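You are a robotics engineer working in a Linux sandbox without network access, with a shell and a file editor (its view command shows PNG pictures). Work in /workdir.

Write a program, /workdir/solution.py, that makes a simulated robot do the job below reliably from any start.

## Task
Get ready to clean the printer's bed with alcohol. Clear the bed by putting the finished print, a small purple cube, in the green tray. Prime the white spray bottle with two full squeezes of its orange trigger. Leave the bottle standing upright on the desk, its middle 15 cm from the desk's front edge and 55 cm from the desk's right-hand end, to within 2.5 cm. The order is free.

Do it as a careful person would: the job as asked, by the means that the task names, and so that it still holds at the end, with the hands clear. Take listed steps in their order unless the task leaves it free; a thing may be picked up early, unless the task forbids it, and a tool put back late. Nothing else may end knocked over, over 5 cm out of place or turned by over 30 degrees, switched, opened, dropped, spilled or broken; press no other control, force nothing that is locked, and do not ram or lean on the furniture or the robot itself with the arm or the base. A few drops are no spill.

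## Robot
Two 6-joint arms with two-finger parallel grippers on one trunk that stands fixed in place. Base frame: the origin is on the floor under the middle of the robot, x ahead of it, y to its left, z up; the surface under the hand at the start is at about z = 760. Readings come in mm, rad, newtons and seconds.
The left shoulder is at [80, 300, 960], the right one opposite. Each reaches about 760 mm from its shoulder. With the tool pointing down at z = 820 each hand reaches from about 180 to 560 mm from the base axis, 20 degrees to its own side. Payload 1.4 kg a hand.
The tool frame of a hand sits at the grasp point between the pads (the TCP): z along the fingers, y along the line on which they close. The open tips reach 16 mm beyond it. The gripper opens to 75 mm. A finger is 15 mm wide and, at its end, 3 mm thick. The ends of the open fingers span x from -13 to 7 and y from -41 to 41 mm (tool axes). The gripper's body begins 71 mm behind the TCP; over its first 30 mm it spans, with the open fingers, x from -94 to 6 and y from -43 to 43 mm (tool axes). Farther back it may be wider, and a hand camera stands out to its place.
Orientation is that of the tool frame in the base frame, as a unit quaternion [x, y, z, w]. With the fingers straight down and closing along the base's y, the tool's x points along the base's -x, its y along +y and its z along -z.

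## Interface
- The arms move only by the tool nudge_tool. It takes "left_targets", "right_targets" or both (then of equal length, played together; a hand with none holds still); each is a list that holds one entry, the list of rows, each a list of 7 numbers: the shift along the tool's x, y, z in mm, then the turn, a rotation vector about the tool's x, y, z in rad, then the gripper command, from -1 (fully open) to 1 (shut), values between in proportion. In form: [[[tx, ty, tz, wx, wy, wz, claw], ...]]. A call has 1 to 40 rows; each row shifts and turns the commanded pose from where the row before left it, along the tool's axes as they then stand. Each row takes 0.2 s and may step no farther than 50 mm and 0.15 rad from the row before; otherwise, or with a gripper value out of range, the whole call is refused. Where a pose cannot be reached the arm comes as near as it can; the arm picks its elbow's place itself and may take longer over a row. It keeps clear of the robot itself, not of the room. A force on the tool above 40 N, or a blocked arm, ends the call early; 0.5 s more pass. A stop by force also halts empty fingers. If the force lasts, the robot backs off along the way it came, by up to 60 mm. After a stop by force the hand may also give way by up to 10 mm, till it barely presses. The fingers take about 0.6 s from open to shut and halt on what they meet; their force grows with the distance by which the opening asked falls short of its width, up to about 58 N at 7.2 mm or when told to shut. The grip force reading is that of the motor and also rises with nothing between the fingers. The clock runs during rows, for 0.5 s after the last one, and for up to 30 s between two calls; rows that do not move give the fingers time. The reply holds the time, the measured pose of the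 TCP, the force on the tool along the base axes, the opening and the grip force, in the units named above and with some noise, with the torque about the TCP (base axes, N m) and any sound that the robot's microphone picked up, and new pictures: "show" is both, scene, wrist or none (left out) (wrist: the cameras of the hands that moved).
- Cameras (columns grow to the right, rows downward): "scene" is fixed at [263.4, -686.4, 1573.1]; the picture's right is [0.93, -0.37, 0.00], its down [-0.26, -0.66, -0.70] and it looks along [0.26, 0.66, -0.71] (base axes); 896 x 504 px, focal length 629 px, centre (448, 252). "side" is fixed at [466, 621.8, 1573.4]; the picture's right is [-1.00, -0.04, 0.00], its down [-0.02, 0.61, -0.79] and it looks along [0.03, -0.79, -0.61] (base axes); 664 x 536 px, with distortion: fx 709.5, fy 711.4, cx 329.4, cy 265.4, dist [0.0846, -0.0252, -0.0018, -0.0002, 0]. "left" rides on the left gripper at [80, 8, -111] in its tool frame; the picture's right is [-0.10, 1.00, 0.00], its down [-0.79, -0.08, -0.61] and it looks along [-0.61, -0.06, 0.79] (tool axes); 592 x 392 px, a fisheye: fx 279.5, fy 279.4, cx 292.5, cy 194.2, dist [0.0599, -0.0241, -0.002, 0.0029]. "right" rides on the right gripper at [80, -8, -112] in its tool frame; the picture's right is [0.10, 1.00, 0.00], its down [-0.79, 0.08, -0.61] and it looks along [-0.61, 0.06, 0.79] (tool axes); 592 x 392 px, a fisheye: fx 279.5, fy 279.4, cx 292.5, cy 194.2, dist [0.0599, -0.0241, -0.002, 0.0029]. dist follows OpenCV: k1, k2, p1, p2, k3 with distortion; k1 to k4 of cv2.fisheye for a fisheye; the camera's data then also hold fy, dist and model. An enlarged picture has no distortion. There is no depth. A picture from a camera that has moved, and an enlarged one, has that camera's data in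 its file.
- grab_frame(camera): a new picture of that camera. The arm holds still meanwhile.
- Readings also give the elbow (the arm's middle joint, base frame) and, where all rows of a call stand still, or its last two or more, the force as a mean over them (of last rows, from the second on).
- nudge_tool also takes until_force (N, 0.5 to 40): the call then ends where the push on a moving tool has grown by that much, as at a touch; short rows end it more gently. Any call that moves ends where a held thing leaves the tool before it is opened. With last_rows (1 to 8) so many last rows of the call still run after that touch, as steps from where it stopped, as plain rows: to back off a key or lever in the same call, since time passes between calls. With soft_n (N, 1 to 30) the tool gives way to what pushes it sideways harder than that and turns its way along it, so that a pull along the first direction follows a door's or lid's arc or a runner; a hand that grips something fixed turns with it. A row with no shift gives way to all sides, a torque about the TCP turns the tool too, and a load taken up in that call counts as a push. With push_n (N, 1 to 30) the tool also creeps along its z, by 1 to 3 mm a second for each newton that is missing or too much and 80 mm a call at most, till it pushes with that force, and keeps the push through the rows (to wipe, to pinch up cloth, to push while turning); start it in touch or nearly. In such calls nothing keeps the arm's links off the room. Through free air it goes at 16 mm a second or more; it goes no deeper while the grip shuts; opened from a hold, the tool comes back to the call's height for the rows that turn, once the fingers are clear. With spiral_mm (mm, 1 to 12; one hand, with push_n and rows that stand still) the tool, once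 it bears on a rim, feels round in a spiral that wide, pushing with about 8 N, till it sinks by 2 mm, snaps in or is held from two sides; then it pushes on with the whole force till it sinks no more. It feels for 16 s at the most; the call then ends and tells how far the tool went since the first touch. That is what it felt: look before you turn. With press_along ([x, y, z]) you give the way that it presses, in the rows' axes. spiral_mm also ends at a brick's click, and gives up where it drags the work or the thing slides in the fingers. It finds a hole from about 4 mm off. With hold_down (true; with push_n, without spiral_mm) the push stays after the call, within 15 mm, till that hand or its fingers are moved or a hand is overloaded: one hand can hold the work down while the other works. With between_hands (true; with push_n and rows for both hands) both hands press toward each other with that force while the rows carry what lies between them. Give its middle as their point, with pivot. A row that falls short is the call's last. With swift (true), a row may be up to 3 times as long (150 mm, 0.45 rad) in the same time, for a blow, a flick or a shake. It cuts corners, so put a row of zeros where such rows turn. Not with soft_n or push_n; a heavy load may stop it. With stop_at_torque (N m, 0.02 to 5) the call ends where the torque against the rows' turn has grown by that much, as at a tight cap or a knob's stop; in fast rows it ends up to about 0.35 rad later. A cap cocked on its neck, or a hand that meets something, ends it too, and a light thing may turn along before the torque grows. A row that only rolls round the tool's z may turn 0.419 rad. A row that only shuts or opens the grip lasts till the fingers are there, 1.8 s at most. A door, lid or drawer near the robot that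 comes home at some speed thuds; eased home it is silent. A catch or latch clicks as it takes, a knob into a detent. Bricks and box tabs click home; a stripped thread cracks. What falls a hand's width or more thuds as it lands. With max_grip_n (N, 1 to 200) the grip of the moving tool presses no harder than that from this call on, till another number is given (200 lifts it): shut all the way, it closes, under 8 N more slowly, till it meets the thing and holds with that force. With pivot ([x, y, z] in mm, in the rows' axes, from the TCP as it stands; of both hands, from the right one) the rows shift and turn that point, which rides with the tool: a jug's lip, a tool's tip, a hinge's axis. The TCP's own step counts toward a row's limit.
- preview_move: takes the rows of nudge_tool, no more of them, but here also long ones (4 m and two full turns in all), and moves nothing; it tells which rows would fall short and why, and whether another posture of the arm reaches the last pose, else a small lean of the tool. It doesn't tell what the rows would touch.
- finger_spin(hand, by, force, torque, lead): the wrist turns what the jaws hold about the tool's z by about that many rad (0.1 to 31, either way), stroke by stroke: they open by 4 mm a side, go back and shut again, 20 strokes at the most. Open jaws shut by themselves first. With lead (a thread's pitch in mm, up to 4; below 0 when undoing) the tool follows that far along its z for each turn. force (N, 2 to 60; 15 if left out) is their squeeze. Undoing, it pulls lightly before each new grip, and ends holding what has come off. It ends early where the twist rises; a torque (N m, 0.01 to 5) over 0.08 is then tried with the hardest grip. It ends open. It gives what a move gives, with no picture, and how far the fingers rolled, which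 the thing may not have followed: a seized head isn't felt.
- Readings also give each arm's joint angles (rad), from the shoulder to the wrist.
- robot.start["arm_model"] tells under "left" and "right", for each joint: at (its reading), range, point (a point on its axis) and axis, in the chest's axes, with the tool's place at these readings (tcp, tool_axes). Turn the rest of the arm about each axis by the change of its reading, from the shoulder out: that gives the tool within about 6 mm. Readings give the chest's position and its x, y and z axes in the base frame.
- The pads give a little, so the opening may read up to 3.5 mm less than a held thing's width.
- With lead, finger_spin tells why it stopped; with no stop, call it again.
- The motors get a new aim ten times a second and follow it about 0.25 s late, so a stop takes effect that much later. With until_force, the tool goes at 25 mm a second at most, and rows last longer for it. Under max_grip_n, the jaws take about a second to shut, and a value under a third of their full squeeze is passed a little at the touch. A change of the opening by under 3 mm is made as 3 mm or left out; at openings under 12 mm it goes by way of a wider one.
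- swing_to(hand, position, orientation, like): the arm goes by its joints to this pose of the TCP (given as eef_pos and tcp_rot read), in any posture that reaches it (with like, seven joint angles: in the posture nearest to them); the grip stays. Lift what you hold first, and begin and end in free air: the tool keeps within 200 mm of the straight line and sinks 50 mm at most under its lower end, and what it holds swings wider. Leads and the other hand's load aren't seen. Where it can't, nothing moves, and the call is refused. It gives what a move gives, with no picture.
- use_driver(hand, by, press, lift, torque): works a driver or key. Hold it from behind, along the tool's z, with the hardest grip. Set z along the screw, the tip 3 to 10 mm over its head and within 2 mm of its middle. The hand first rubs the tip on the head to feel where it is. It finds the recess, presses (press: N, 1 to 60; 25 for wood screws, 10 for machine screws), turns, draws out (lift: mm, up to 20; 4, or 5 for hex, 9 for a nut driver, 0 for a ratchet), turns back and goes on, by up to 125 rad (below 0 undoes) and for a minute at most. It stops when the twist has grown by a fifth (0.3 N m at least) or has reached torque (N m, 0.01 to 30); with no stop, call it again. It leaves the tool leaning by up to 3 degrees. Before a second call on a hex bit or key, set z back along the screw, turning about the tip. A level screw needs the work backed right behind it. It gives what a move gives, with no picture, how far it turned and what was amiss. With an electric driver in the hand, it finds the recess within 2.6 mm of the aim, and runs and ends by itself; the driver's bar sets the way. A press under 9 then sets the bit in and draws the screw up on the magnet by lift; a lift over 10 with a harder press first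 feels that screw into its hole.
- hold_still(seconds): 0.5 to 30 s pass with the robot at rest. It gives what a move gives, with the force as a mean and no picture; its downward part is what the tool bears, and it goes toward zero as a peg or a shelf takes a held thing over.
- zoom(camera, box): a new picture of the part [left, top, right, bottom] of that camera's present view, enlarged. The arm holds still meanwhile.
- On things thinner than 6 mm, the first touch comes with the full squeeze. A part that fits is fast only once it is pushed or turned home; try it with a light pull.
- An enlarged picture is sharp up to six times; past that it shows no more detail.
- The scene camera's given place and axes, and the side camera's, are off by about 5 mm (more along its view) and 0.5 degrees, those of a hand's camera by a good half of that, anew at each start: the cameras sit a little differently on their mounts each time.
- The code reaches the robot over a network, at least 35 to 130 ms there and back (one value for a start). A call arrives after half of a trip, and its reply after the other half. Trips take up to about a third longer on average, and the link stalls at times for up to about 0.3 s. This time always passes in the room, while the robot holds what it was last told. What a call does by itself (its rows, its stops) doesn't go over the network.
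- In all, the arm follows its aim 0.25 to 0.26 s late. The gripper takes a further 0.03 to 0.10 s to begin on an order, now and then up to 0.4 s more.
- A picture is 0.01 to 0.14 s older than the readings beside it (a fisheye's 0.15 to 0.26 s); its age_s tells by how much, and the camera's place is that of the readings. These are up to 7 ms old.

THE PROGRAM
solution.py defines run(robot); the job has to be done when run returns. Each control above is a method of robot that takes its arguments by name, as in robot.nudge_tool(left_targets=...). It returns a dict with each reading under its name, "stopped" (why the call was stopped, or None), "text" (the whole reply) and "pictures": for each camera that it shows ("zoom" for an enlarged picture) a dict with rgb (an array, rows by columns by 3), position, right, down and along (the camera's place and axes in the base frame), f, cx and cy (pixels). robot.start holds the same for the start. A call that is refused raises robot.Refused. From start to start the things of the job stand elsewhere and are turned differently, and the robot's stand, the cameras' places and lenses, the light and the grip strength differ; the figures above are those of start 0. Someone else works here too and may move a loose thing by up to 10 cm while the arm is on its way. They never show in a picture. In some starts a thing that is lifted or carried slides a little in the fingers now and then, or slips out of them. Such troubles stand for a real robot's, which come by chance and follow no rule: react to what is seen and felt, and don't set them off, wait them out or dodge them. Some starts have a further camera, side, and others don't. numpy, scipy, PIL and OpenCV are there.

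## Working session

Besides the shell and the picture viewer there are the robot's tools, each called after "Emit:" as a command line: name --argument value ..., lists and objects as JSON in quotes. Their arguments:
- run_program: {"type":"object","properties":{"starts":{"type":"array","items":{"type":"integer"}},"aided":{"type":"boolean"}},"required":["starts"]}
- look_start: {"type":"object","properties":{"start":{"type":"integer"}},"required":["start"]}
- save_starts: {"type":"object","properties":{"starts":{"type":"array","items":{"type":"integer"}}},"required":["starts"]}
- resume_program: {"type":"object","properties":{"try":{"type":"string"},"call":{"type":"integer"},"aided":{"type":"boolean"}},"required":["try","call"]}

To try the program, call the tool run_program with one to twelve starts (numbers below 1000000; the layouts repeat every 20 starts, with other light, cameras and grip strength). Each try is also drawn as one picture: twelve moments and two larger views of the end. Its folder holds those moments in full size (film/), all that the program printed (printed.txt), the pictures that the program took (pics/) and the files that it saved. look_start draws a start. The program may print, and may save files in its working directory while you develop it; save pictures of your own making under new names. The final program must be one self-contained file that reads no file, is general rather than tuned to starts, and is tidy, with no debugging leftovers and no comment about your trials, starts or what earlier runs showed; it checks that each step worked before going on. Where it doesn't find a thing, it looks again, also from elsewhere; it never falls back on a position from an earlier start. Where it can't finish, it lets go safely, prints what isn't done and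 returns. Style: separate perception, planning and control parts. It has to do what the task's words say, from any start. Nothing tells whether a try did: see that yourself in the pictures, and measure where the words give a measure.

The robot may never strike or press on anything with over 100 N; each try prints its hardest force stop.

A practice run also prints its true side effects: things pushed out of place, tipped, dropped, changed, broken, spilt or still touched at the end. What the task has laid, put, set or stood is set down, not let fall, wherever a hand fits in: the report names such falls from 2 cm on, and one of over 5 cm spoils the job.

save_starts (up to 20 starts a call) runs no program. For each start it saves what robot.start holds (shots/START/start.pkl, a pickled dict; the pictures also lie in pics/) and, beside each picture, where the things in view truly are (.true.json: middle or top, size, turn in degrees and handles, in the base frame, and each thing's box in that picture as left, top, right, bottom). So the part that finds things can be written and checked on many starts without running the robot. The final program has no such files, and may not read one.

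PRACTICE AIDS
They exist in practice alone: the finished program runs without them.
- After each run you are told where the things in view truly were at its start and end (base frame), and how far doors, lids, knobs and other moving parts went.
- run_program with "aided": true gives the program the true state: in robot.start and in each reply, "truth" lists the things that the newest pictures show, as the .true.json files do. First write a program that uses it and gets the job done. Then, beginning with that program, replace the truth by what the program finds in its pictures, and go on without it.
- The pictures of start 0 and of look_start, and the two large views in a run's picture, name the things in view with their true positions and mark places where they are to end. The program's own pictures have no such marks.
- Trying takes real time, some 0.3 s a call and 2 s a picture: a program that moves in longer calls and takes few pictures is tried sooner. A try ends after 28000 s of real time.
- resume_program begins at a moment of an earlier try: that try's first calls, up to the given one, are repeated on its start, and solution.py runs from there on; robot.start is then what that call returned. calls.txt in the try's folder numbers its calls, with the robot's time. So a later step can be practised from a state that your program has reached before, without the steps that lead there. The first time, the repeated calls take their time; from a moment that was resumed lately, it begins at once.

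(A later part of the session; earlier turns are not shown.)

Emit:
run_program --starts '[220,221,222,223,224,225,226,227,228,229]'

```text
start 220: the program ran to its end; ended at 169 s after 110 calls; force stops 0; side effects: none; picture: runs/041_start220/film.png
truly, at the start (base frame, mm): test cube middle [661.0, -180.0, 918.0], turned 6.0 degrees; finished parts tray middle [531.0, -306.0, 775.0], turned -169.0 degrees; alcohol spray trigger middle [682.0, 42.0, 940.0], turned to -0.0 degrees (shut 0.0, open 20.0); alcohol spray middle [682.0, 73.0, 872.0], turned 90.0 degrees; oak desk middle [796.0, 395.0, 380.0], turned -90.0 degrees; printed gear middle [484.0, -363.0, 767.0], turned -129.0 degrees; printed bracket middle [514.0, -261.0, 782.0], turned -157.0 degrees; test cube middle [562.0, -296.0, 774.0], turned -152.0 degrees; printed gear middle [569.0, -356.0, 767.0], turned -149.0 degrees; printed bracket middle [579.0, -245.0, 782.0], turned -169.0 degrees; test cube middle [598.0, -296.0, 774.0], turned -169.0 degrees; printed gear middle [612.0, -344.0, 767.0], turned -169.0 degrees; front right levelling wheel middle [680.0, -285.0, 875.0], turned to -0.0 degrees (shut -1080.0, open 1080.0); printed bracket middle [695.0, 290.0, 778.0], turned -66.0 degrees; front left levelling wheel middle [680.0, -113.0, 875.0], turned to -0.0 degrees (shut -1080.0, open 1080.0); test cube middle [710.0, 408.0, 770.0], turned -39.0 degrees
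truly, at the end (base frame, mm): test cube middle [466.0, -296.0, 774.0], turned 15.0 degrees; finished parts tray middle [531.0, -306.0, 775.0], turned -169.0 degrees; alcohol spray trigger middle [516.0, 11.0, 940.0], turned to -0.0 degrees (shut 0.0, open 20.0); alcohol spray middle [520.0, 41.0, 872.0], turned 83.0 degrees; oak desk middle [796.0, 395.0, 380.0], turned -90.0 degrees; printed bracket middle [514.0, -261.0, 782.0], turned -157.0 degrees; printed gear middle [484.0, -363.0, 767.0], turned -129.0 degrees; test cube middle [562.0, -296.0, 774.0], turned -152.0 degrees; printed bracket middle [579.0, -245.0, 782.0], turned -169.0 degrees; test cube middle [598.0, -296.0, 774.0], turned -169.0 degrees; front left levelling wheel middle [680.0, -113.0, 875.0], turned to 0.0 degrees (shut -1080.0, open 1080.0); printed gear middle [569.0, -356.0, 767.0], turned -149.0 degrees; front right levelling wheel middle [680.0, -285.0, 875.0], turned to 0.0 degrees (shut -1080.0, open 1080.0); printed gear middle [612.0, -344.0, 767.0], turned -169.0 degrees; build sheet middle [762.0, -199.0, 907.0], turned -90.0 degrees; print bed middle [765.0, -199.0, 896.0], slid to 110.0 (shut -50.0, open 110.0)
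truly, parts that move: alcohol spray trigger turns from 0 (shut) to 20 (open) degrees: -0 at the start, -0 to 20 on the way, -0 at the end; front right levelling wheel turns from -1080 (shut) to 1080 (open) degrees: -0 at the start, -0 to -0 on the way, 0 at the end; front left levelling wheel turns from -1080 (shut) to 1080 (open) degrees: -0 at the start, -0 to -0 on the way, 0 at the end; print bed slides from -50 (shut) to 110 (open) mm: 110 at the start, 110 to 110 on the way, 110 at the end; printer start button slides from 0 (shut) to 2 (open) mm: -0 at the start, -0 to -0 on the way, -0 at the end; menu knob turns from 0 (shut) to 280 (open) degrees: 0 at the start, 0 to 0 on the way, 0 at the end; rear left levelling wheel turns from -1080 (shut) to 1080 (open) degrees: -0 at the start, -0 to -0 on the way, 0 at the end; left hot end fan turns from 0 (shut) to 360 (open) degrees: 0 at the start, 0 to 0 on the way, 0 at the end
The job is done.

start 221: the program ran to its end; ended at 175 s after 112 calls; force stops 0; side effects: none; picture: runs/041_start221/film.png
truly, at the start (base frame, mm): test cube middle [691.0, -209.0, 918.0], turned -84.0 degrees; finished parts tray middle [616.0, -211.0, 775.0], turned -53.0 degrees; alcohol spray trigger middle [669.0, 2.0, 940.0], turned to -0.0 degrees (shut 0.0, open 20.0); alcohol spray middle [669.0, 33.0, 872.0], turned 90.0 degrees; oak desk middle [796.0, 345.0, 380.0], turned -90.0 degrees; printed bracket middle [540.0, -196.0, 782.0], turned -53.0 degrees; printed bracket middle [583.0, -246.0, 782.0], turned -41.0 degrees; test cube middle [594.0, -188.0, 774.0], turned -36.0 degrees; test cube middle [577.0, -155.0, 774.0], turned -53.0 degrees; front right levelling wheel middle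 [680.0, -335.0, 875.0], turned to -0.0 degrees (shut -1080.0, open 1080.0); printed gear middle [613.0, -121.0, 767.0], turned -53.0 degrees; printed gear middle [644.0, -155.0, 767.0], turned -33.0 degrees; front left levelling wheel middle [680.0, -163.0, 875.0], turned to -0.0 degrees (shut -1080.0, open 1080.0); printed gear middle [688.0, -228.0, 767.0], turned -13.0 degrees; printed bracket middle [695.0, 240.0, 778.0], turned -66.0 degrees; test cube middle [710.0, 358.0, 770.0], turned -39.0 degrees
truly, at the end (base frame, mm): test cube middle [605.0, -295.0, 774.0], turned -48.0 degrees; finished parts tray middle [616.0, -211.0, 775.0], turned -53.0 degrees; alcohol spray trigger middle [524.0, -42.0, 940.0], turned to -0.0 degrees (shut 0.0, open 20.0); alcohol spray middle [525.0, -11.0, 872.0], turned 88.0 degrees; oak desk middle [796.0, 345.0, 380.0], turned -90.0 degrees; printed bracket middle [540.0, -196.0, 782.0], turned -53.0 degrees; printed bracket middle [583.0, -246.0, 782.0], turned -41.0 degrees; test cube middle [577.0, -155.0, 774.0], turned -53.0 degrees; test cube middle [594.0, -188.0, 774.0], turned -36.0 degrees; front left levelling wheel middle [680.0, -163.0, 875.0], turned to -0.0 degrees (shut -1080.0, open 1080.0); front right levelling wheel middle [680.0, -335.0, 875.0], turned to -0.0 degrees (shut -1080.0, open 1080.0); printed gear middle [613.0, -121.0, 767.0], turned -53.0 degrees; printed gear middle [644.0, -155.0, 767.0], turned -33.0 degrees; printed gear middle [688.0, -228.0, 767.0], turned -13.0 degrees; build sheet middle [762.0, -249.0, 907.0], turned -90.0 degrees; print bed middle [765.0, -249.0, 896.0], slid to 110.0 (shut -50.0, open 110.0)
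truly, parts that move: alcohol spray trigger turns from 0 (shut) to 20 (open) degrees: -0 at the start, -0 to 20 on the way, -0 at the end; front right levelling wheel turns from -1080 (shut) to 1080 (open) degrees: -0 at the start, -0 to -0 on the way, -0 at the end; front left levelling wheel turns from -1080 (shut) to 1080 (open) degrees: -0 at the start, -0 to -0 on the way, -0 at the end; print bed slides from -50 (shut) to 110 (open) mm: 110 at the start, 110 to 110 on the way, 110 at the end; printer start button slides from 0 (shut) to 2 (open) mm: -0 at the start, -0 to -0 on the way, -0 at the end; menu knob turns from 0 (shut) to 280 (open) degrees: 0 at the start, 0 to 0 on the way, 0 at the end; rear left levelling wheel turns from -1080 (shut) to 1080 (open) degrees: -0 at the start, -0 to -0 on the way, -0 at the end; left hot end fan turns from 0 (shut) to 360 (open) degrees: 0 at the start, 0 to 0 on the way, 0 at the end
The job is done.

start 222: the program ran to its end; ended at 169 s after 114 calls; force stops 0; side effects: none; picture: runs/041_start222/film.png
truly, at the start (base frame, mm): test cube middle [665.0, -107.0, 918.0], turned 127.0 degrees; finished parts tray middle [543.0, -275.0, 775.0], turned 83.0 degrees; alcohol spray trigger middle [599.0, 227.0, 940.0], turned to -0.0 degrees (shut 0.0, open 20.0); alcohol spray middle [599.0, 258.0, 872.0], turned 90.0 degrees; oak desk middle [796.0, 395.0, 380.0], turned -90.0 degrees; printed gear middle [484.0, -296.0, 767.0], turned 103.0 degrees; printed gear middle [483.0, -341.0, 767.0], turned 83.0 degrees; test cube middle [532.0, -342.0, 774.0], turned 83.0 degrees; printed gear middle [503.0, -213.0, 767.0], turned 123.0 degrees; test cube middle [543.0, -307.0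, 774.0], turned 100.0 degrees; printed bracket middle [587.0, -339.0, 782.0], turned 83.0 degrees; printed bracket middle [591.0, -273.0, 782.0], turned 95.0 degrees; front right levelling wheel middle [680.0, -285.0, 875.0], turned to -0.0 degrees (shut -1080.0, open 1080.0); printed bracket middle [695.0, 290.0, 778.0], turned -66.0 degrees; front left levelling wheel middle [680.0, -113.0, 875.0], turned to -0.0 degrees (shut -1080.0, open 1080.0); test cube middle [710.0, 408.0, 770.0], turned -39.0 degrees
truly, at the end (base frame, mm): test cube middle [559.0, -218.0, 774.0], turned 91.0 degrees; finished parts tray middle [543.0, -275.0, 775.0], turned 83.0 degrees; alcohol spray trigger middle [526.0, 7.0, 940.0], turned to -0.0 degrees (shut 0.0, open 20.0); alcohol spray middle [528.0, 37.0, 872.0], turned 87.0 degrees; oak desk middle [796.0, 395.0, 380.0], turned -90.0 degrees; printed gear middle [503.0, -213.0, 767.0], turned 123.0 degrees; printed gear middle [484.0, -296.0, 767.0], turned 103.0 degrees; printed gear middle [483.0, -341.0, 767.0], turned 83.0 degrees; test cube middle [543.0, -307.0, 774.0], turned 100.0 degrees; test cube middle [532.0, -342.0, 774.0], turned 83.0 degrees; printed bracket middle [591.0, -273.0, 782.0], turned 95.0 degrees; front left levelling wheel middle [680.0, -113.0, 875.0], turned to 0.0 degrees (shut -1080.0, open 1080.0); front right levelling wheel middle [680.0, -285.0, 875.0], turned to 0.0 degrees (shut -1080.0, open 1080.0); printed bracket middle [587.0, -339.0, 782.0], turned 83.0 degrees; build sheet middle [762.0, -199.0, 907.0], turned -90.0 degrees; print bed middle [765.0, -199.0, 896.0], slid to 110.0 (shut -50.0, open 110.0)
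truly, parts that move: alcohol spray trigger turns from 0 (shut) to 20 (open) degrees: -0 at the start, -0 to 20 on the way, -0 at the end; front right levelling wheel turns from -1080 (shut) to 1080 (open) degrees: -0 at the start, -0 to -0 on the way, 0 at the end; front left levelling wheel turns from -1080 (shut) to 1080 (open) degrees: -0 at the start, -0 to -0 on the way, 0 at the end; print bed slides from -50 (shut) to 110 (open) mm: 110 at the start, 110 to 110 on the way, 110 at the end; printer start button slides from 0 (shut) to 2 (open) mm: -0 at the start, -0 to -0 on the way, -0 at the end; menu knob turns from 0 (shut) to 280 (open) degrees: 0 at the start, 0 to 0 on the way, 0 at the end; left hot end fan turns from 0 (shut) to 360 (open) degrees: 0 at the start, 0 to 0 on the way, 0 at the end; rear left levelling wheel turns from -1080 (shut) to 1080 (open) degrees: -0 at the start, -0 to -0 on the way, 0 at the end
The job is done.

start 223: the program ran to its end; ended at 162 s after 107 calls; force stops 0; side effects: none; picture: runs/041_start223/film.png
truly, at the start (base frame, mm): test cube middle [702.0, -68.0, 918.0], turned -91.0 degrees; finished parts tray middle [529.0, -220.0, 775.0], turned 31.0 degrees; alcohol spray trigger middle [436.0, 181.0, 940.0], turned to -0.0 degrees (shut 0.0, open 20.0); alcohol spray middle [436.0, 212.0, 872.0], turned 90.0 degrees; oak desk middle [796.0, 445.0, 380.0], turned -90.0 degrees; test cube middle [469.0, -252.0, 774.0], turned 31.0 degrees; printed bracket middle [506.0, -294.0, 782.0], turned 31.0 degrees; printed gear middle [440.0, -213.0, 767.0], turned 31.0 degrees; test cube middle [504.0, -240.0, 774.0], turned 48.0 degrees; printed gear middle [476.0, -186.0, 767.0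], turned 51.0 degrees; printed bracket middle [560.0, -256.0, 782.0], turned 43.0 degrees; printed gear middle [554.0, -150.0, 767.0], turned 71.0 degrees; front right levelling wheel middle [680.0, -235.0, 875.0], turned to -0.0 degrees (shut -1080.0, open 1080.0); front left levelling wheel middle [680.0, -63.0, 875.0], turned to -0.0 degrees (shut -1080.0, open 1080.0); build sheet middle [761.0, -149.0, 907.0], turned -90.0 degrees; print bed middle [765.0, -149.0, 896.0], slid to 110.0 (shut -50.0, open 110.0)
truly, at the end (base frame, mm): test cube middle [537.0, -206.0, 774.0], turned -83.0 degrees; finished parts tray middle [530.0, -220.0, 775.0], turned 31.0 degrees; alcohol spray trigger middle [522.0, 54.0, 940.0], turned to -0.0 degrees (shut 0.0, open 20.0); alcohol spray middle [525.0, 85.0, 872.0], turned 84.0 degrees; oak desk middle [796.0, 445.0, 380.0], turned -90.0 degrees; printed gear middle [440.0, -213.0, 767.0], turned 31.0 degrees; printed gear middle [477.0, -186.0, 767.0], turned 51.0 degrees; test cube middle [470.0, -252.0, 774.0], turned 31.0 degrees; test cube middle [504.0, -240.0, 774.0], turned 48.0 degrees; printed gear middle [554.0, -150.0, 767.0], turned 71.0 degrees; printed bracket middle [506.0, -293.0, 782.0], turned 31.0 degrees; printed bracket middle [561.0, -256.0, 782.0], turned 43.0 degrees; front left levelling wheel middle [680.0, -63.0, 875.0], turned to -0.0 degrees (shut -1080.0, open 1080.0); front right levelling wheel middle [680.0, -235.0, 875.0], turned to -0.0 degrees (shut -1080.0, open 1080.0); build sheet middle [761.0, -149.0, 907.0], turned -90.0 degrees; print bed middle [765.0, -149.0, 896.0], slid to 110.0 (shut -50.0, open 110.0)
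truly, parts that move: alcohol spray trigger turns from 0 (shut) to 20 (open) degrees: -0 at the start, -0 to 20 on the way, -0 at the end; front right levelling wheel turns from -1080 (shut) to 1080 (open) degrees: -0 at the start, -0 to -0 on the way, -0 at the end; front left levelling wheel turns from -1080 (shut) to 1080 (open) degrees: -0 at the start, -0 to -0 on the way, -0 at the end; print bed slides from -50 (shut) to 110 (open) mm: 110 at the start, 110 to 110 on the way, 110 at the end; menu knob turns from 0 (shut) to 280 (open) degrees: 0 at the start, 0 to 0 on the way, 0 at the end; left hot end fan turns from 0 (shut) to 360 (open) degrees: 0 at the start, 0 to 0 on the way, 0 at the end; left print head slides from 0 (shut) to 290 (open) mm: -0 at the start, -0 to -0 on the way, -0 at the end; rear right levelling wheel turns from -1080 (shut) to 1080 (open) degrees: -0 at the start, -0 to -0 on the way, -0 at the end
The job is done.

start 224: the program ran to its end; ended at 178 s after 120 calls; force stops 0; side effects: none; picture: runs/041_start224/film.png
truly, at the start (base frame, mm): test cube middle [725.0, -143.0, 918.0], turned -166.0 degrees; finished parts tray middle [542.0, -238.0, 775.0], turned 153.0 degrees; alcohol spray trigger middle [570.0, 175.0, 940.0], turned to -0.0 degrees (shut 0.0, open 20.0); alcohol spray middle [570.0, 206.0, 872.0], turned 90.0 degrees; oak desk middle [846.0, 395.0, 380.0], turned -90.0 degrees; printed gear middle [470.0, -255.0, 767.0], turned -167.0 degrees; printed gear middle [542.0, -301.0, 767.0], turned 173.0 degrees; test cube middle [572.0, -249.0, 774.0], turned 170.0 degrees; printed gear middle [584.0, -317.0, 767.0], turned 153.0 degrees; printed bracket middle [556.0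, -192.0, 782.0], turned 165.0 degrees; test cube middle [601.0, -271.0, 774.0], turned 153.0 degrees; printed bracket middle [617.0, -218.0, 782.0], turned 153.0 degrees; front right levelling wheel middle [730.0, -285.0, 875.0], turned to -0.0 degrees (shut -1080.0, open 1080.0); printed bracket middle [745.0, 290.0, 778.0], turned -66.0 degrees; front left levelling wheel middle [730.0, -113.0, 875.0], turned to -0.0 degrees (shut -1080.0, open 1080.0); test cube middle [760.0, 408.0, 770.0], turned -39.0 degrees
truly, at the end (base frame, mm): test cube middle [488.0, -189.0, 774.0], turned 158.0 degrees; finished parts tray middle [542.0, -238.0, 775.0], turned 153.0 degrees; alcohol spray trigger middle [576.0, 1.0, 940.0], turned to -0.0 degrees (shut 0.0, open 20.0); alcohol spray middle [578.0, 31.0, 872.0], turned 88.0 degrees; oak desk middle [846.0, 395.0, 380.0], turned -90.0 degrees; printed gear middle [470.0, -255.0, 767.0], turned -167.0 degrees; printed bracket middle [556.0, -192.0, 782.0], turned 165.0 degrees; test cube middle [572.0, -249.0, 774.0], turned 170.0 degrees; printed gear middle [542.0, -301.0, 767.0], turned 173.0 degrees; test cube middle [601.0, -271.0, 774.0], turned 153.0 degrees; printed bracket middle [617.0, -218.0, 782.0], turned 153.0 degrees; printed gear middle [584.0, -317.0, 767.0], turned 153.0 degrees; front left levelling wheel middle [730.0, -113.0, 875.0], turned to -0.0 degrees (shut -1080.0, open 1080.0); front right levelling wheel middle [730.0, -285.0, 875.0], turned to -0.0 degrees (shut -1080.0, open 1080.0); build sheet middle [811.0, -199.0, 907.0], turned -90.0 degrees; print bed middle [815.0, -199.0, 896.0], slid to 110.0 (shut -50.0, open 110.0)
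truly, parts that move: alcohol spray trigger turns from 0 (shut) to 20 (open) degrees: -0 at the start, -0 to 20 on the way, -0 at the end; front right levelling wheel turns from -1080 (shut) to 1080 (open) degrees: -0 at the start, -0 to -0 on the way, -0 at the end; front left levelling wheel turns from -1080 (shut) to 1080 (open) degrees: -0 at the start, -0 to -0 on the way, -0 at the end; print bed slides from -50 (shut) to 110 (open) mm: 110 at the start, 110 to 110 on the way, 110 at the end; printer start button slides from 0 (shut) to 2 (open) mm: -0 at the start, -0 to -0 on the way, -0 at the end; menu knob turns from 0 (shut) to 280 (open) degrees: 0 at the start, 0 to 0 on the way, 0 at the end; rear left levelling wheel turns from -1080 (shut) to 1080 (open) degrees: -0 at the start, -0 to -0 on the way, -0 at the end; left hot end fan turns from 0 (shut) to 360 (open) degrees: 0 at the start, 0 to 0 on the way, 0 at the end
Setback: the cube has moved as the hand came near.
The job is done.

start 225: the program ran to its end; ended at 295 s after 193 calls; force stops 0; side effects: none; picture: runs/041_start225/film.png
truly, at the start (base frame, mm): test cube middle [693.0, -172.0, 918.0], turned 63.0 degrees; finished parts tray middle [527.0, -271.0, 775.0], turned 21.0 degrees; alcohol spray trigger middle [467.0, 129.0, 940.0], turned to -0.0 degrees (shut 0.0, open 20.0); alcohol spray middle [467.0, 160.0, 872.0], turned 90.0 degrees; oak desk middle [796.0, 395.0, 380.0], turned -90.0 degrees; test cube middle [462.0, -292.0, 774.0], turned 21.0 degrees; printed gear middle [440.0, -248.0, 767.0], turned 21.0 degrees; printed bracket middle [491.0, -339.0, 782.0], turned 21.0 degrees; test cube middle [498.0, -286.0, 774.0], turned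 38.0 degrees; printed gear middle [481.0, -228.0, 767.0], turned 41.0 degrees; printed bracket middle [551.0, -312.0, 782.0], turned 33.0 degrees; printed gear middle [564.0, -207.0, 767.0], turned 61.0 degrees; front right levelling wheel middle [680.0, -285.0, 875.0], turned to -0.0 degrees (shut -1080.0, open 1080.0); printed bracket middle [695.0, 290.0, 778.0], turned -66.0 degrees; front left levelling wheel middle [680.0, -113.0, 875.0], turned to -0.0 degrees (shut -1080.0, open 1080.0); test cube middle [710.0, 408.0, 770.0], turned -39.0 degrees
truly, at the end (base frame, mm): test cube middle [540.0, -259.0, 774.0], turned 124.0 degrees; finished parts tray middle [527.0, -271.0, 775.0], turned 21.0 degrees; alcohol spray trigger middle [506.0, 12.0, 940.0], turned to -0.0 degrees (shut 0.0, open 20.0); alcohol spray middle [527.0, 34.0, 872.0], turned 46.0 degrees; oak desk middle [796.0, 395.0, 380.0], turned -90.0 degrees; printed gear middle [440.0, -248.0, 767.0], turned 21.0 degrees; printed gear middle [481.0, -228.0, 767.0], turned 41.0 degrees; test cube middle [462.0, -292.0, 774.0], turned 21.0 degrees; test cube middle [498.0, -286.0, 774.0], turned 38.0 degrees; printed bracket middle [491.0, -339.0, 782.0], turned 21.0 degrees; printed gear middle [564.0, -207.0, 767.0], turned 61.0 degrees; printed bracket middle [551.0, -312.0, 782.0], turned 33.0 degrees; front left levelling wheel middle [680.0, -113.0, 875.0], turned to -0.0 degrees (shut -1080.0, open 1080.0); front right levelling wheel middle [680.0, -285.0, 875.0], turned to -0.0 degrees (shut -1080.0, open 1080.0); build sheet middle [762.0, -199.0, 907.0], turned -90.0 degrees; print bed middle [765.0, -199.0, 896.0], slid to 110.0 (shut -50.0, open 110.0)
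truly, parts that move: alcohol spray trigger turns from 0 (shut) to 20 (open) degrees: -0 at the start, -0 to 20 on the way, -0 at the end; front right levelling wheel turns from -1080 (shut) to 1080 (open) degrees: -0 at the start, -0 to -0 on the way, -0 at the end; front left levelling wheel turns from -1080 (shut) to 1080 (open) degrees: -0 at the start, -0 to -0 on the way, -0 at the end; print bed slides from -50 (shut) to 110 (open) mm: 110 at the start, 110 to 110 on the way, 110 at the end; printer start button slides from 0 (shut) to 2 (open) mm: -0 at the start, -0 to -0 on the way, -0 at the end; menu knob turns from 0 (shut) to 280 (open) degrees: 0 at the start, 0 to 0 on the way, 0 at the end; rear right levelling wheel turns from -1080 (shut) to 1080 (open) degrees: -0 at the start, -0 to -0 on the way, -0 at the end; light bar switch turns from -13 (shut) to 13 (open) degrees: 13 at the start, 13 to 13 on the way, 13 at the end
Setback: the bottle has slipped in the fingers.
Setback: the bottle has slipped in the fingers.
Setback: the bottle has slipped in the fingers.
The job is done.

start 226: the program ran to its end; ended at 166 s after 114 calls; force stops 0; side effects: none; picture: runs/041_start226/film.png
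truly, at the start (base frame, mm): test cube middle [677.0, -93.0, 918.0], turned -130.0 degrees; finished parts tray middle [539.0, -300.0, 775.0], turned -136.0 degrees; alcohol spray trigger middle [512.0, 201.0, 940.0], turned to -0.0 degrees (shut 0.0, open 20.0); alcohol spray middle [512.0, 232.0, 872.0], turned 90.0 degrees; oak desk middle [796.0, 395.0, 380.0], turned -90.0 degrees; printed bracket middle [500.0, -272.0, 782.0], turned -124.0 degrees; printed gear middle [531.0, -373.0, 767.0], turned -96.0 degrees; test cube middle [559.0, -275.0, 774.0], turned -119.0 degrees; printed bracket middle [545.0, -223.0, 782.0], turned -136.0 degrees; test cube middle [590.0, -255.0, 774.0], turned -136.0 degrees; printed gear middle [598.0, -321.0, 767.0], turned -116.0 degrees; printed gear middle [628.0, -286.0, 767.0], turned -136.0 degrees; front right levelling wheel middle [680.0, -285.0, 875.0], turned to -0.0 degrees (shut -1080.0, open 1080.0); printed bracket middle [695.0, 290.0, 778.0], turned -66.0 degrees; front left levelling wheel middle [680.0, -113.0, 875.0], turned to -0.0 degrees (shut -1080.0, open 1080.0); test cube middle [710.0, 408.0, 770.0], turned -39.0 degrees
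truly, at the end (base frame, mm): test cube middle [478.0, -332.0, 774.0], turned -135.0 degrees; finished parts tray middle [539.0, -300.0, 775.0], turned -136.0 degrees; alcohol spray trigger middle [530.0, 10.0, 940.0], turned to -0.0 degrees (shut 0.0, open 20.0); alcohol spray middle [531.0, 40.0, 872.0], turned 89.0 degrees; oak desk middle [796.0, 395.0, 380.0], turned -90.0 degrees; printed bracket middle [501.0, -272.0, 782.0], turned -124.0 degrees; printed bracket middle [545.0, -223.0, 782.0], turned -136.0 degrees; test cube middle [560.0, -275.0, 774.0], turned -119.0 degrees; test cube middle [590.0, -255.0, 774.0], turned -136.0 degrees; printed gear middle [531.0, -373.0, 767.0], turned -96.0 degrees; front left levelling wheel middle [680.0, -113.0, 875.0], turned to 0.0 degrees (shut -1080.0, open 1080.0); front right levelling wheel middle [680.0, -285.0, 875.0], turned to 0.0 degrees (shut -1080.0, open 1080.0); printed gear middle [598.0, -321.0, 767.0], turned -116.0 degrees; printed gear middle [628.0, -286.0, 767.0], turned -136.0 degrees; build sheet middle [761.0, -199.0, 907.0], turned -90.0 degrees; print bed middle [765.0, -199.0, 896.0], slid to 110.0 (shut -50.0, open 110.0)
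truly, parts that move: alcohol spray trigger turns from 0 (shut) to 20 (open) degrees: -0 at the start, -0 to 20 on the way, -0 at the end; front right levelling wheel turns from -1080 (shut) to 1080 (open) degrees: -0 at the start, -0 to -0 on the way, 0 at the end; front left levelling wheel turns from -1080 (shut) to 1080 (open) degrees: -0 at the start, -0 to -0 on the way, 0 at the end; print bed slides from -50 (shut) to 110 (open) mm: 110 at the start, 110 to 110 on the way, 110 at the end; menu knob turns from 0 (shut) to 280 (open) degrees: 0 at the start, 0 to 0 on the way, 0 at the end; left hot end fan turns from 0 (shut) to 360 (open) degrees: 0 at the start, 0 to 0 on the way, 0 at the end; rear left levelling wheel turns from -1080 (shut) to 1080 (open) degrees: -0 at the start, -0 to -0 on the way, 0 at the end; light bar switch turns from -13 (shut) to 13 (open) degrees: 13 at the start, 13 to 13 on the way, 13 at the end
The job is done.

start 227: the program ran to its end; ended at 170 s after 104 calls; force stops 0; side effects: none; picture: runs/041_start227/film.png
truly, at the start (base frame, mm): test cube middle [621.0, -213.0, 918.0], turned 126.0 degrees; finished parts tray middle [520.0, -205.0, 775.0], turned -22.0 degrees; alcohol spray trigger middle [486.0, 56.0, 940.0], turned to -0.0 degrees (shut 0.0, open 20.0); alcohol spray middle [486.0, 87.0, 872.0], turned 90.0 degrees; oak desk middle [746.0, 345.0, 380.0], turned -90.0 degrees; printed bracket middle [447.0, -230.0, 782.0], turned -22.0 degrees; printed bracket middle [510.0, -252.0, 782.0], turned -10.0 degrees; test cube middle [458.0, -177.0, 774.0], turned -22.0 degrees; test cube middle [489.0, -197.0, 774.0], turned -5.0 degrees; printed gear middle [472.0,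 -129.0, 767.0], turned -22.0 degrees; printed gear middle [515.0, -143.0, 767.0], turned -2.0 degrees; front right levelling wheel middle [630.0, -335.0, 875.0], turned to -0.0 degrees (shut -1080.0, open 1080.0); printed gear middle [590.0, -183.0, 767.0], turned 18.0 degrees; front left levelling wheel middle [630.0, -163.0, 875.0], turned to -0.0 degrees (shut -1080.0, open 1080.0); printed bracket middle [645.0, 240.0, 778.0], turned -66.0 degrees; test cube middle [660.0, 358.0, 770.0], turned -39.0 degrees
truly, at the end (base frame, mm): test cube middle [531.0, -192.0, 774.0], turned 88.0 degrees; finished parts tray middle [520.0, -205.0, 775.0], turned -22.0 degrees; alcohol spray trigger middle [477.0, -44.0, 940.0], turned to -0.0 degrees (shut 0.0, open 20.0); alcohol spray middle [478.0, -13.0, 872.0], turned 88.0 degrees; oak desk middle [746.0, 345.0, 380.0], turned -90.0 degrees; printed bracket middle [447.0, -230.0, 782.0], turned -22.0 degrees; test cube middle [458.0, -177.0, 774.0], turned -22.0 degrees; test cube middle [489.0, -197.0, 774.0], turned -5.0 degrees; printed bracket middle [510.0, -252.0, 782.0], turned -10.0 degrees; printed gear middle [472.0, -129.0, 767.0], turned -22.0 degrees; printed gear middle [515.0, -143.0, 767.0], turned -2.0 degrees; front left levelling wheel middle [630.0, -163.0, 875.0], turned to 0.0 degrees (shut -1080.0, open 1080.0); front right levelling wheel middle [630.0, -335.0, 875.0], turned to 0.0 degrees (shut -1080.0, open 1080.0); printed gear middle [590.0, -183.0, 767.0], turned 18.0 degrees; printed bracket middle [645.0, 240.0, 778.0], turned -66.0 degrees; build sheet middle [712.0, -249.0, 907.0], turned -90.0 degrees
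truly, parts that move: alcohol spray trigger turns from 0 (shut) to 20 (open) degrees: -0 at the start, -0 to 20 on the way, -0 at the end; front right levelling wheel turns from -1080 (shut) to 1080 (open) degrees: -0 at the start, -0 to -0 on the way, 0 at the end; front left levelling wheel turns from -1080 (shut) to 1080 (open) degrees: -0 at the start, -0 to -0 on the way, 0 at the end; print bed slides from -50 (shut) to 110 (open) mm: 110 at the start, 110 to 110 on the way, 110 at the end; printer start button slides from 0 (shut) to 2 (open) mm: -0 at the start, -0 to -0 on the way, -0 at the end; menu knob turns from 0 (shut) to 280 (open) degrees: 0 at the start, 0 to 0 on the way, 0 at the end; light bar switch turns from -13 (shut) to 13 (open) degrees: 13 at the start, 13 to 13 on the way, 13 at the end
The job is done.

start 228: the program ran to its end; ended at 237 s after 153 calls; force stops 0; side effects: none; picture: runs/041_start228/film.png
truly, at the start (base frame, mm): test cube middle [690.0, -104.0, 918.0], turned -154.0 degrees; finished parts tray middle [472.0, -137.0, 775.0], turned -2.0 degrees; alcohol spray trigger middle [616.0, 25.0, 940.0], turned to -0.0 degrees (shut 0.0, open 20.0); alcohol spray middle [616.0, 56.0, 872.0], turned 90.0 degrees; oak desk middle [796.0, 395.0, 380.0], turned -90.0 degrees; printed bracket middle [412.0, -186.0, 782.0], turned -2.0 degrees; printed bracket middle [478.0, -184.0, 782.0], turned 10.0 degrees; test cube middle [440.0, -140.0, 774.0], turned 15.0 degrees; test cube middle [404.0, -132.0, 774.0], turned -2.0 degrees; printed gear middle [401.0, -82.0, 767.0], turned -2.0 degrees; printed gear middle [446.0, -80.0, 767.0], turned 18.0 degrees; printed gear middle [531.0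, -92.0, 767.0], turned 38.0 degrees; front right levelling wheel middle [680.0, -285.0, 875.0], turned to -0.0 degrees (shut -1080.0, open 1080.0); printed bracket middle [695.0, 290.0, 778.0], turned -66.0 degrees; front left levelling wheel middle [680.0, -113.0, 875.0], turned to -0.0 degrees (shut -1080.0, open 1080.0); test cube middle [710.0, 408.0, 770.0], turned -39.0 degrees
truly, at the end (base frame, mm): test cube middle [534.0, -157.0, 774.0], turned -158.0 degrees; finished parts tray middle [472.0, -137.0, 775.0], turned -2.0 degrees; alcohol spray trigger middle [521.0, 6.0, 940.0], turned to -0.0 degrees (shut 0.0, open 20.0); alcohol spray middle [527.0, 37.0, 872.0], turned 79.0 degrees; oak desk middle [796.0, 395.0, 380.0], turned -90.0 degrees; printed bracket middle [412.0, -186.0, 782.0], turned -2.0 degrees; test cube middle [404.0, -132.0, 774.0], turned -2.0 degrees; test cube middle [440.0, -140.0, 774.0], turned 15.0 degrees; printed bracket middle [478.0, -184.0, 782.0], turned 10.0 degrees; printed gear middle [401.0, -82.0, 767.0], turned -2.0 degrees; printed gear middle [446.0, -80.0, 767.0], turned 18.0 degrees; printed gear middle [531.0, -92.0, 767.0], turned 38.0 degrees; front left levelling wheel middle [680.0, -113.0, 875.0], turned to -0.0 degrees (shut -1080.0, open 1080.0); front right levelling wheel middle [680.0, -285.0, 875.0], turned to -0.0 degrees (shut -1080.0, open 1080.0); build sheet middle [762.0, -199.0, 907.0], turned -90.0 degrees; print bed middle [765.0, -199.0, 896.0], slid to 110.0 (shut -50.0, open 110.0)
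truly, parts that move: alcohol spray trigger turns from 0 (shut) to 20 (open) degrees: -0 at the start, -0 to 20 on the way, -0 at the end; front right levelling wheel turns from -1080 (shut) to 1080 (open) degrees: -0 at the start, -0 to -0 on the way, -0 at the end; front left levelling wheel turns from -1080 (shut) to 1080 (open) degrees: -0 at the start, -0 to -0 on the way, -0 at the end; print bed slides from -50 (shut) to 110 (open) mm: 110 at the start, 110 to 110 on the way, 110 at the end; printer start button slides from 0 (shut) to 2 (open) mm: -0 at the start, -0 to -0 on the way, -0 at the end; menu knob turns from 0 (shut) to 280 (open) degrees: 0 at the start, 0 to 0 on the way, 0 at the end; left hot end fan turns from 0 (shut) to 360 (open) degrees: 0 at the start, 0 to 0 on the way, 0 at the end; light bar switch turns from -13 (shut) to 13 (open) degrees: 13 at the start, 13 to 13 on the way, 13 at the end
Setback: the cube has moved as the hand came near.
The job is done.

start 229: the program ran to its end; ended at 174 s after 108 calls; force stops 0; side effects: none; picture: runs/041_start229/film.png
truly, at the start (base frame, mm): test cube middle [711.0, -234.0, 918.0], turned -145.0 degrees; finished parts tray middle [546.0, -322.0, 775.0], turned 41.0 degrees; alcohol spray trigger middle [626.0, 106.0, 940.0], turned to -0.0 degrees (shut 0.0, open 20.0); alcohol spray middle [626.0, 137.0, 872.0], turned 90.0 degrees; oak desk middle [846.0, 345.0, 380.0], turned -90.0 degrees; printed gear middle [457.0, -330.0, 767.0], turned 41.0 degrees; printed gear middle [488.0, -298.0, 767.0], turned 61.0 degrees; test cube middle [492.0, -364.0, 774.0], turned 41.0 degrees; test cube middle [524.0, -346.0, 774.0], turned 58.0 degrees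; printed bracket middle [535.0, -398.0, 782.0], turned 41.0 degrees; printed gear middle [559.0, -249.0, 767.0], turned 81.0 degrees; printed bracket middle [583.0, -352.0, 782.0], turned 53.0 degrees; front right levelling wheel middle [730.0, -335.0, 875.0], turned to -0.0 degrees (shut -1080.0, open 1080.0); front left levelling wheel middle [730.0, -163.0, 875.0], turned to -0.0 degrees (shut -1080.0, open 1080.0); printed bracket middle [745.0, 240.0, 778.0], turned -66.0 degrees; test cube middle [760.0, 358.0, 770.0], turned -39.0 degrees
truly, at the end (base frame, mm): test cube middle [613.0, -293.0, 774.0], turned -138.0 degrees; finished parts tray middle [546.0, -322.0, 775.0], turned 41.0 degrees; alcohol spray trigger middle [585.0, -39.0, 940.0], turned to -0.0 degrees (shut 0.0, open 20.0); alcohol spray middle [587.0, -8.0, 872.0], turned 86.0 degrees; oak desk middle [846.0, 345.0, 380.0], turned -90.0 degrees; printed gear middle [457.0, -330.0, 767.0], turned 41.0 degrees; printed gear middle [488.0, -298.0, 767.0], turned 61.0 degrees; test cube middle [492.0, -364.0, 774.0], turned 41.0 degrees; test cube middle [524.0, -346.0, 774.0], turned 58.0 degrees; printed gear middle [559.0, -249.0, 767.0], turned 81.0 degrees; printed bracket middle [535.0, -398.0, 782.0], turned 41.0 degrees; printed bracket middle [583.0, -352.0, 782.0], turned 53.0 degrees; front left levelling wheel middle [730.0, -163.0, 875.0], turned to 0.0 degrees (shut -1080.0, open 1080.0); front right levelling wheel middle [730.0, -335.0, 875.0], turned to 0.0 degrees (shut -1080.0, open 1080.0); build sheet middle [812.0, -249.0, 907.0], turned -90.0 degrees; print bed middle [815.0, -249.0, 896.0], slid to 110.0 (shut -50.0, open 110.0)
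truly, parts that move: alcohol spray trigger turns from 0 (shut) to 20 (open) degrees: -0 at the start, -0 to 20 on the way, -0 at the end; front right levelling wheel turns from -1080 (shut) to 1080 (open) degrees: -0 at the start, -0 to -0 on the way, 0 at the end; front left levelling wheel turns from -1080 (shut) to 1080 (open) degrees: -0 at the start, -0 to -0 on the way, 0 at the end; print bed slides from -50 (shut) to 110 (open) mm: 110 at the start, 110 to 110 on the way, 110 at the end; printer start button slides from 0 (shut) to 2 (open) mm: -0 at the start, -0 to -0 on the way, -0 at the end; menu knob turns from 0 (shut) to 280 (open) degrees: 0 at the start, 0 to 0 on the way, 0 at the end; rear left levelling wheel turns from -1080 (shut) to 1080 (open) degrees: -0 at the start, -0 to -0 on the way, 0 at the end; light bar switch turns from -13 (shut) to 13 (open) degrees: 13 at the start, 13 to 13 on the way, 13 at the end
The job is done.
```

```bash
cd /workdir && md5sum solution.py final_038.py runs/038_start210/solution.py runs/041_start229/solution.py; for r in runs/038_* runs/041_*; do echo "$(basename $r): $(tr '\n' ' ' < $r/printed.txt)"; done | grep Setback; for s in 225 228; do echo $s; awk '{printf "%s", ($4=="swing_to"?"S":($4=="zoom"?"Z":"."))}' runs/041_start$s/calls.txt; echo; done
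```

```text
0430aae3e96eec586ebf45adf72df0f9  solution.py
0430aae3e96eec586ebf45adf72df0f9  final_038.py
0430aae3e96eec586ebf45adf72df0f9  runs/038_start210/solution.py
0430aae3e96eec586ebf45adf72df0f9  runs/041_start229/solution.py
038_start211: Setback: the bottle has slipped in the fingers. The job is done. 
038_start219: Setback: the trigger did not go all the way. The job is done. 
041_start224: Setback: the cube has moved as the hand came near. The job is done. 
041_start225: Setback: the bottle has slipped in the fingers. Setback: the bottle has slipped in the fingers. Setback: the bottle has slipped in the fingers. The job is done. 
041_start228: Setback: the cube has moved as the hand came near. The job is done. 
225
.......Z...Z..Z..Z...............Z..........................................SSSSSSSSSSSS.................SSSSSSSSSSS.................SSSSSSSSSSSSSSSSS................SSSSSSSSSSSSSSSS.........Z.
228
........Z...Z...Z........Z..Z..Z..Z..............Z.....................S.....................SSSSSSSSSSSSSSSSSSS..................SSSSSSSSSSSSS........Z.
```

View /workdir/runs/041_start225/film.png

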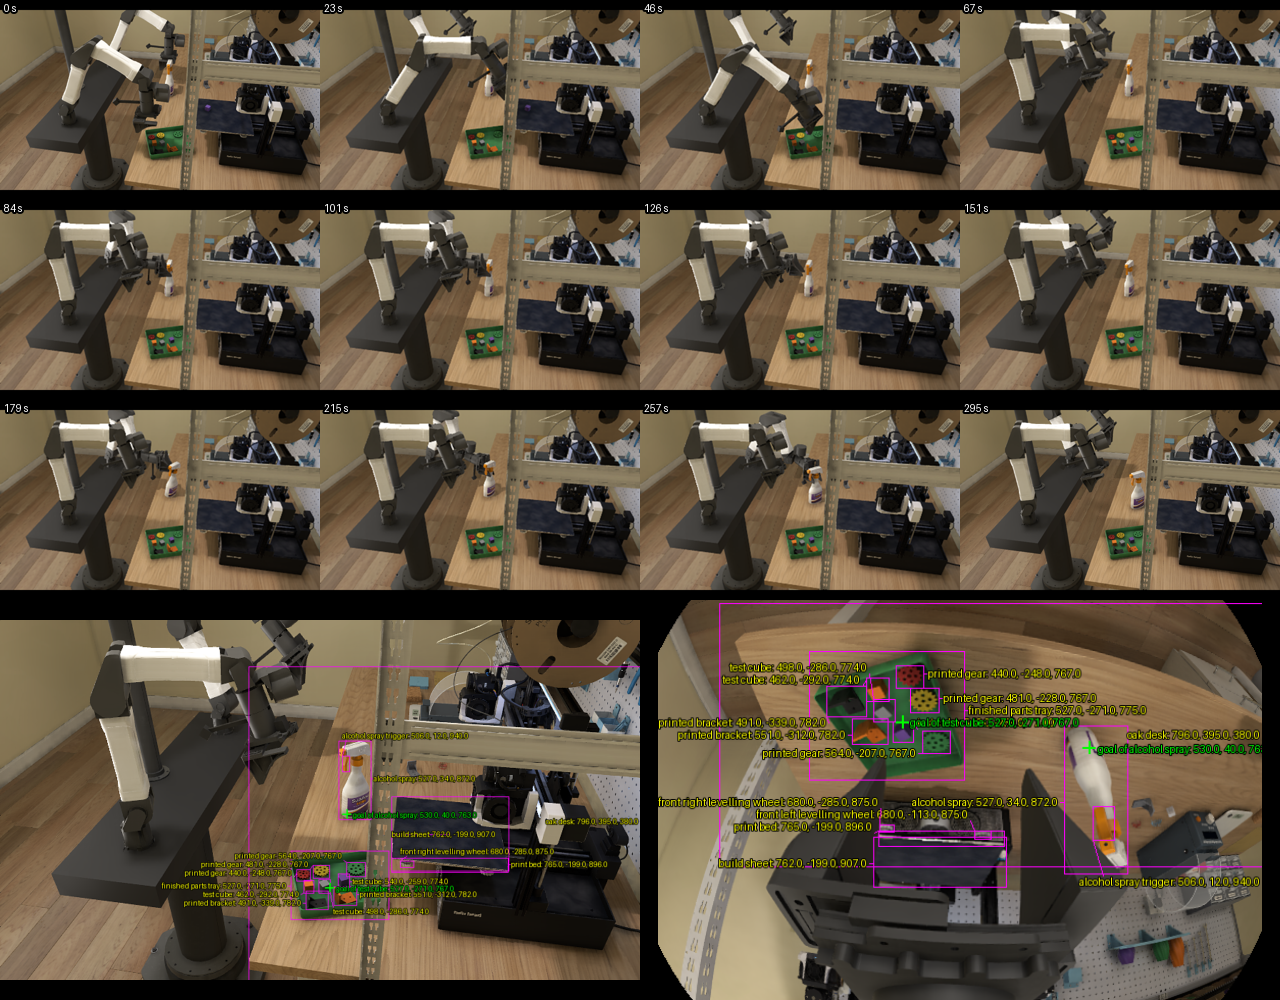

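View /workdir/runs/041_start228/film.png

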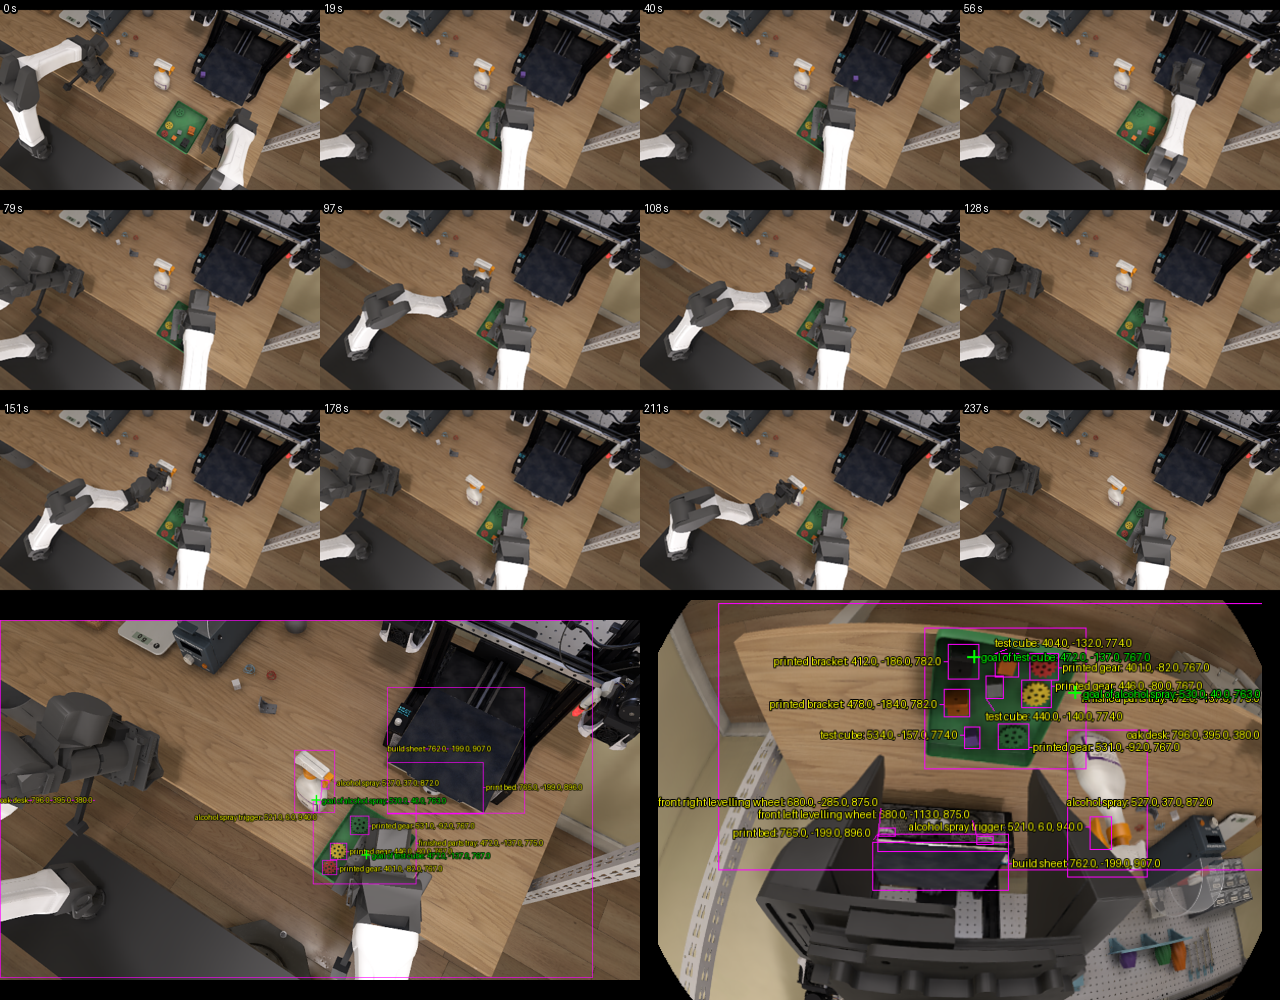

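```bash
cd /workdir && md5sum solution.py final_038.py && python -c "import ast;ast.parse(open('solution.py').read());print('ok')" && wc -l solution.py
```

```text
0430aae3e96eec586ebf45adf72df0f9  solution.py
0430aae3e96eec586ebf45adf72df0f9  final_038.py
ok
1683 solution.py
```

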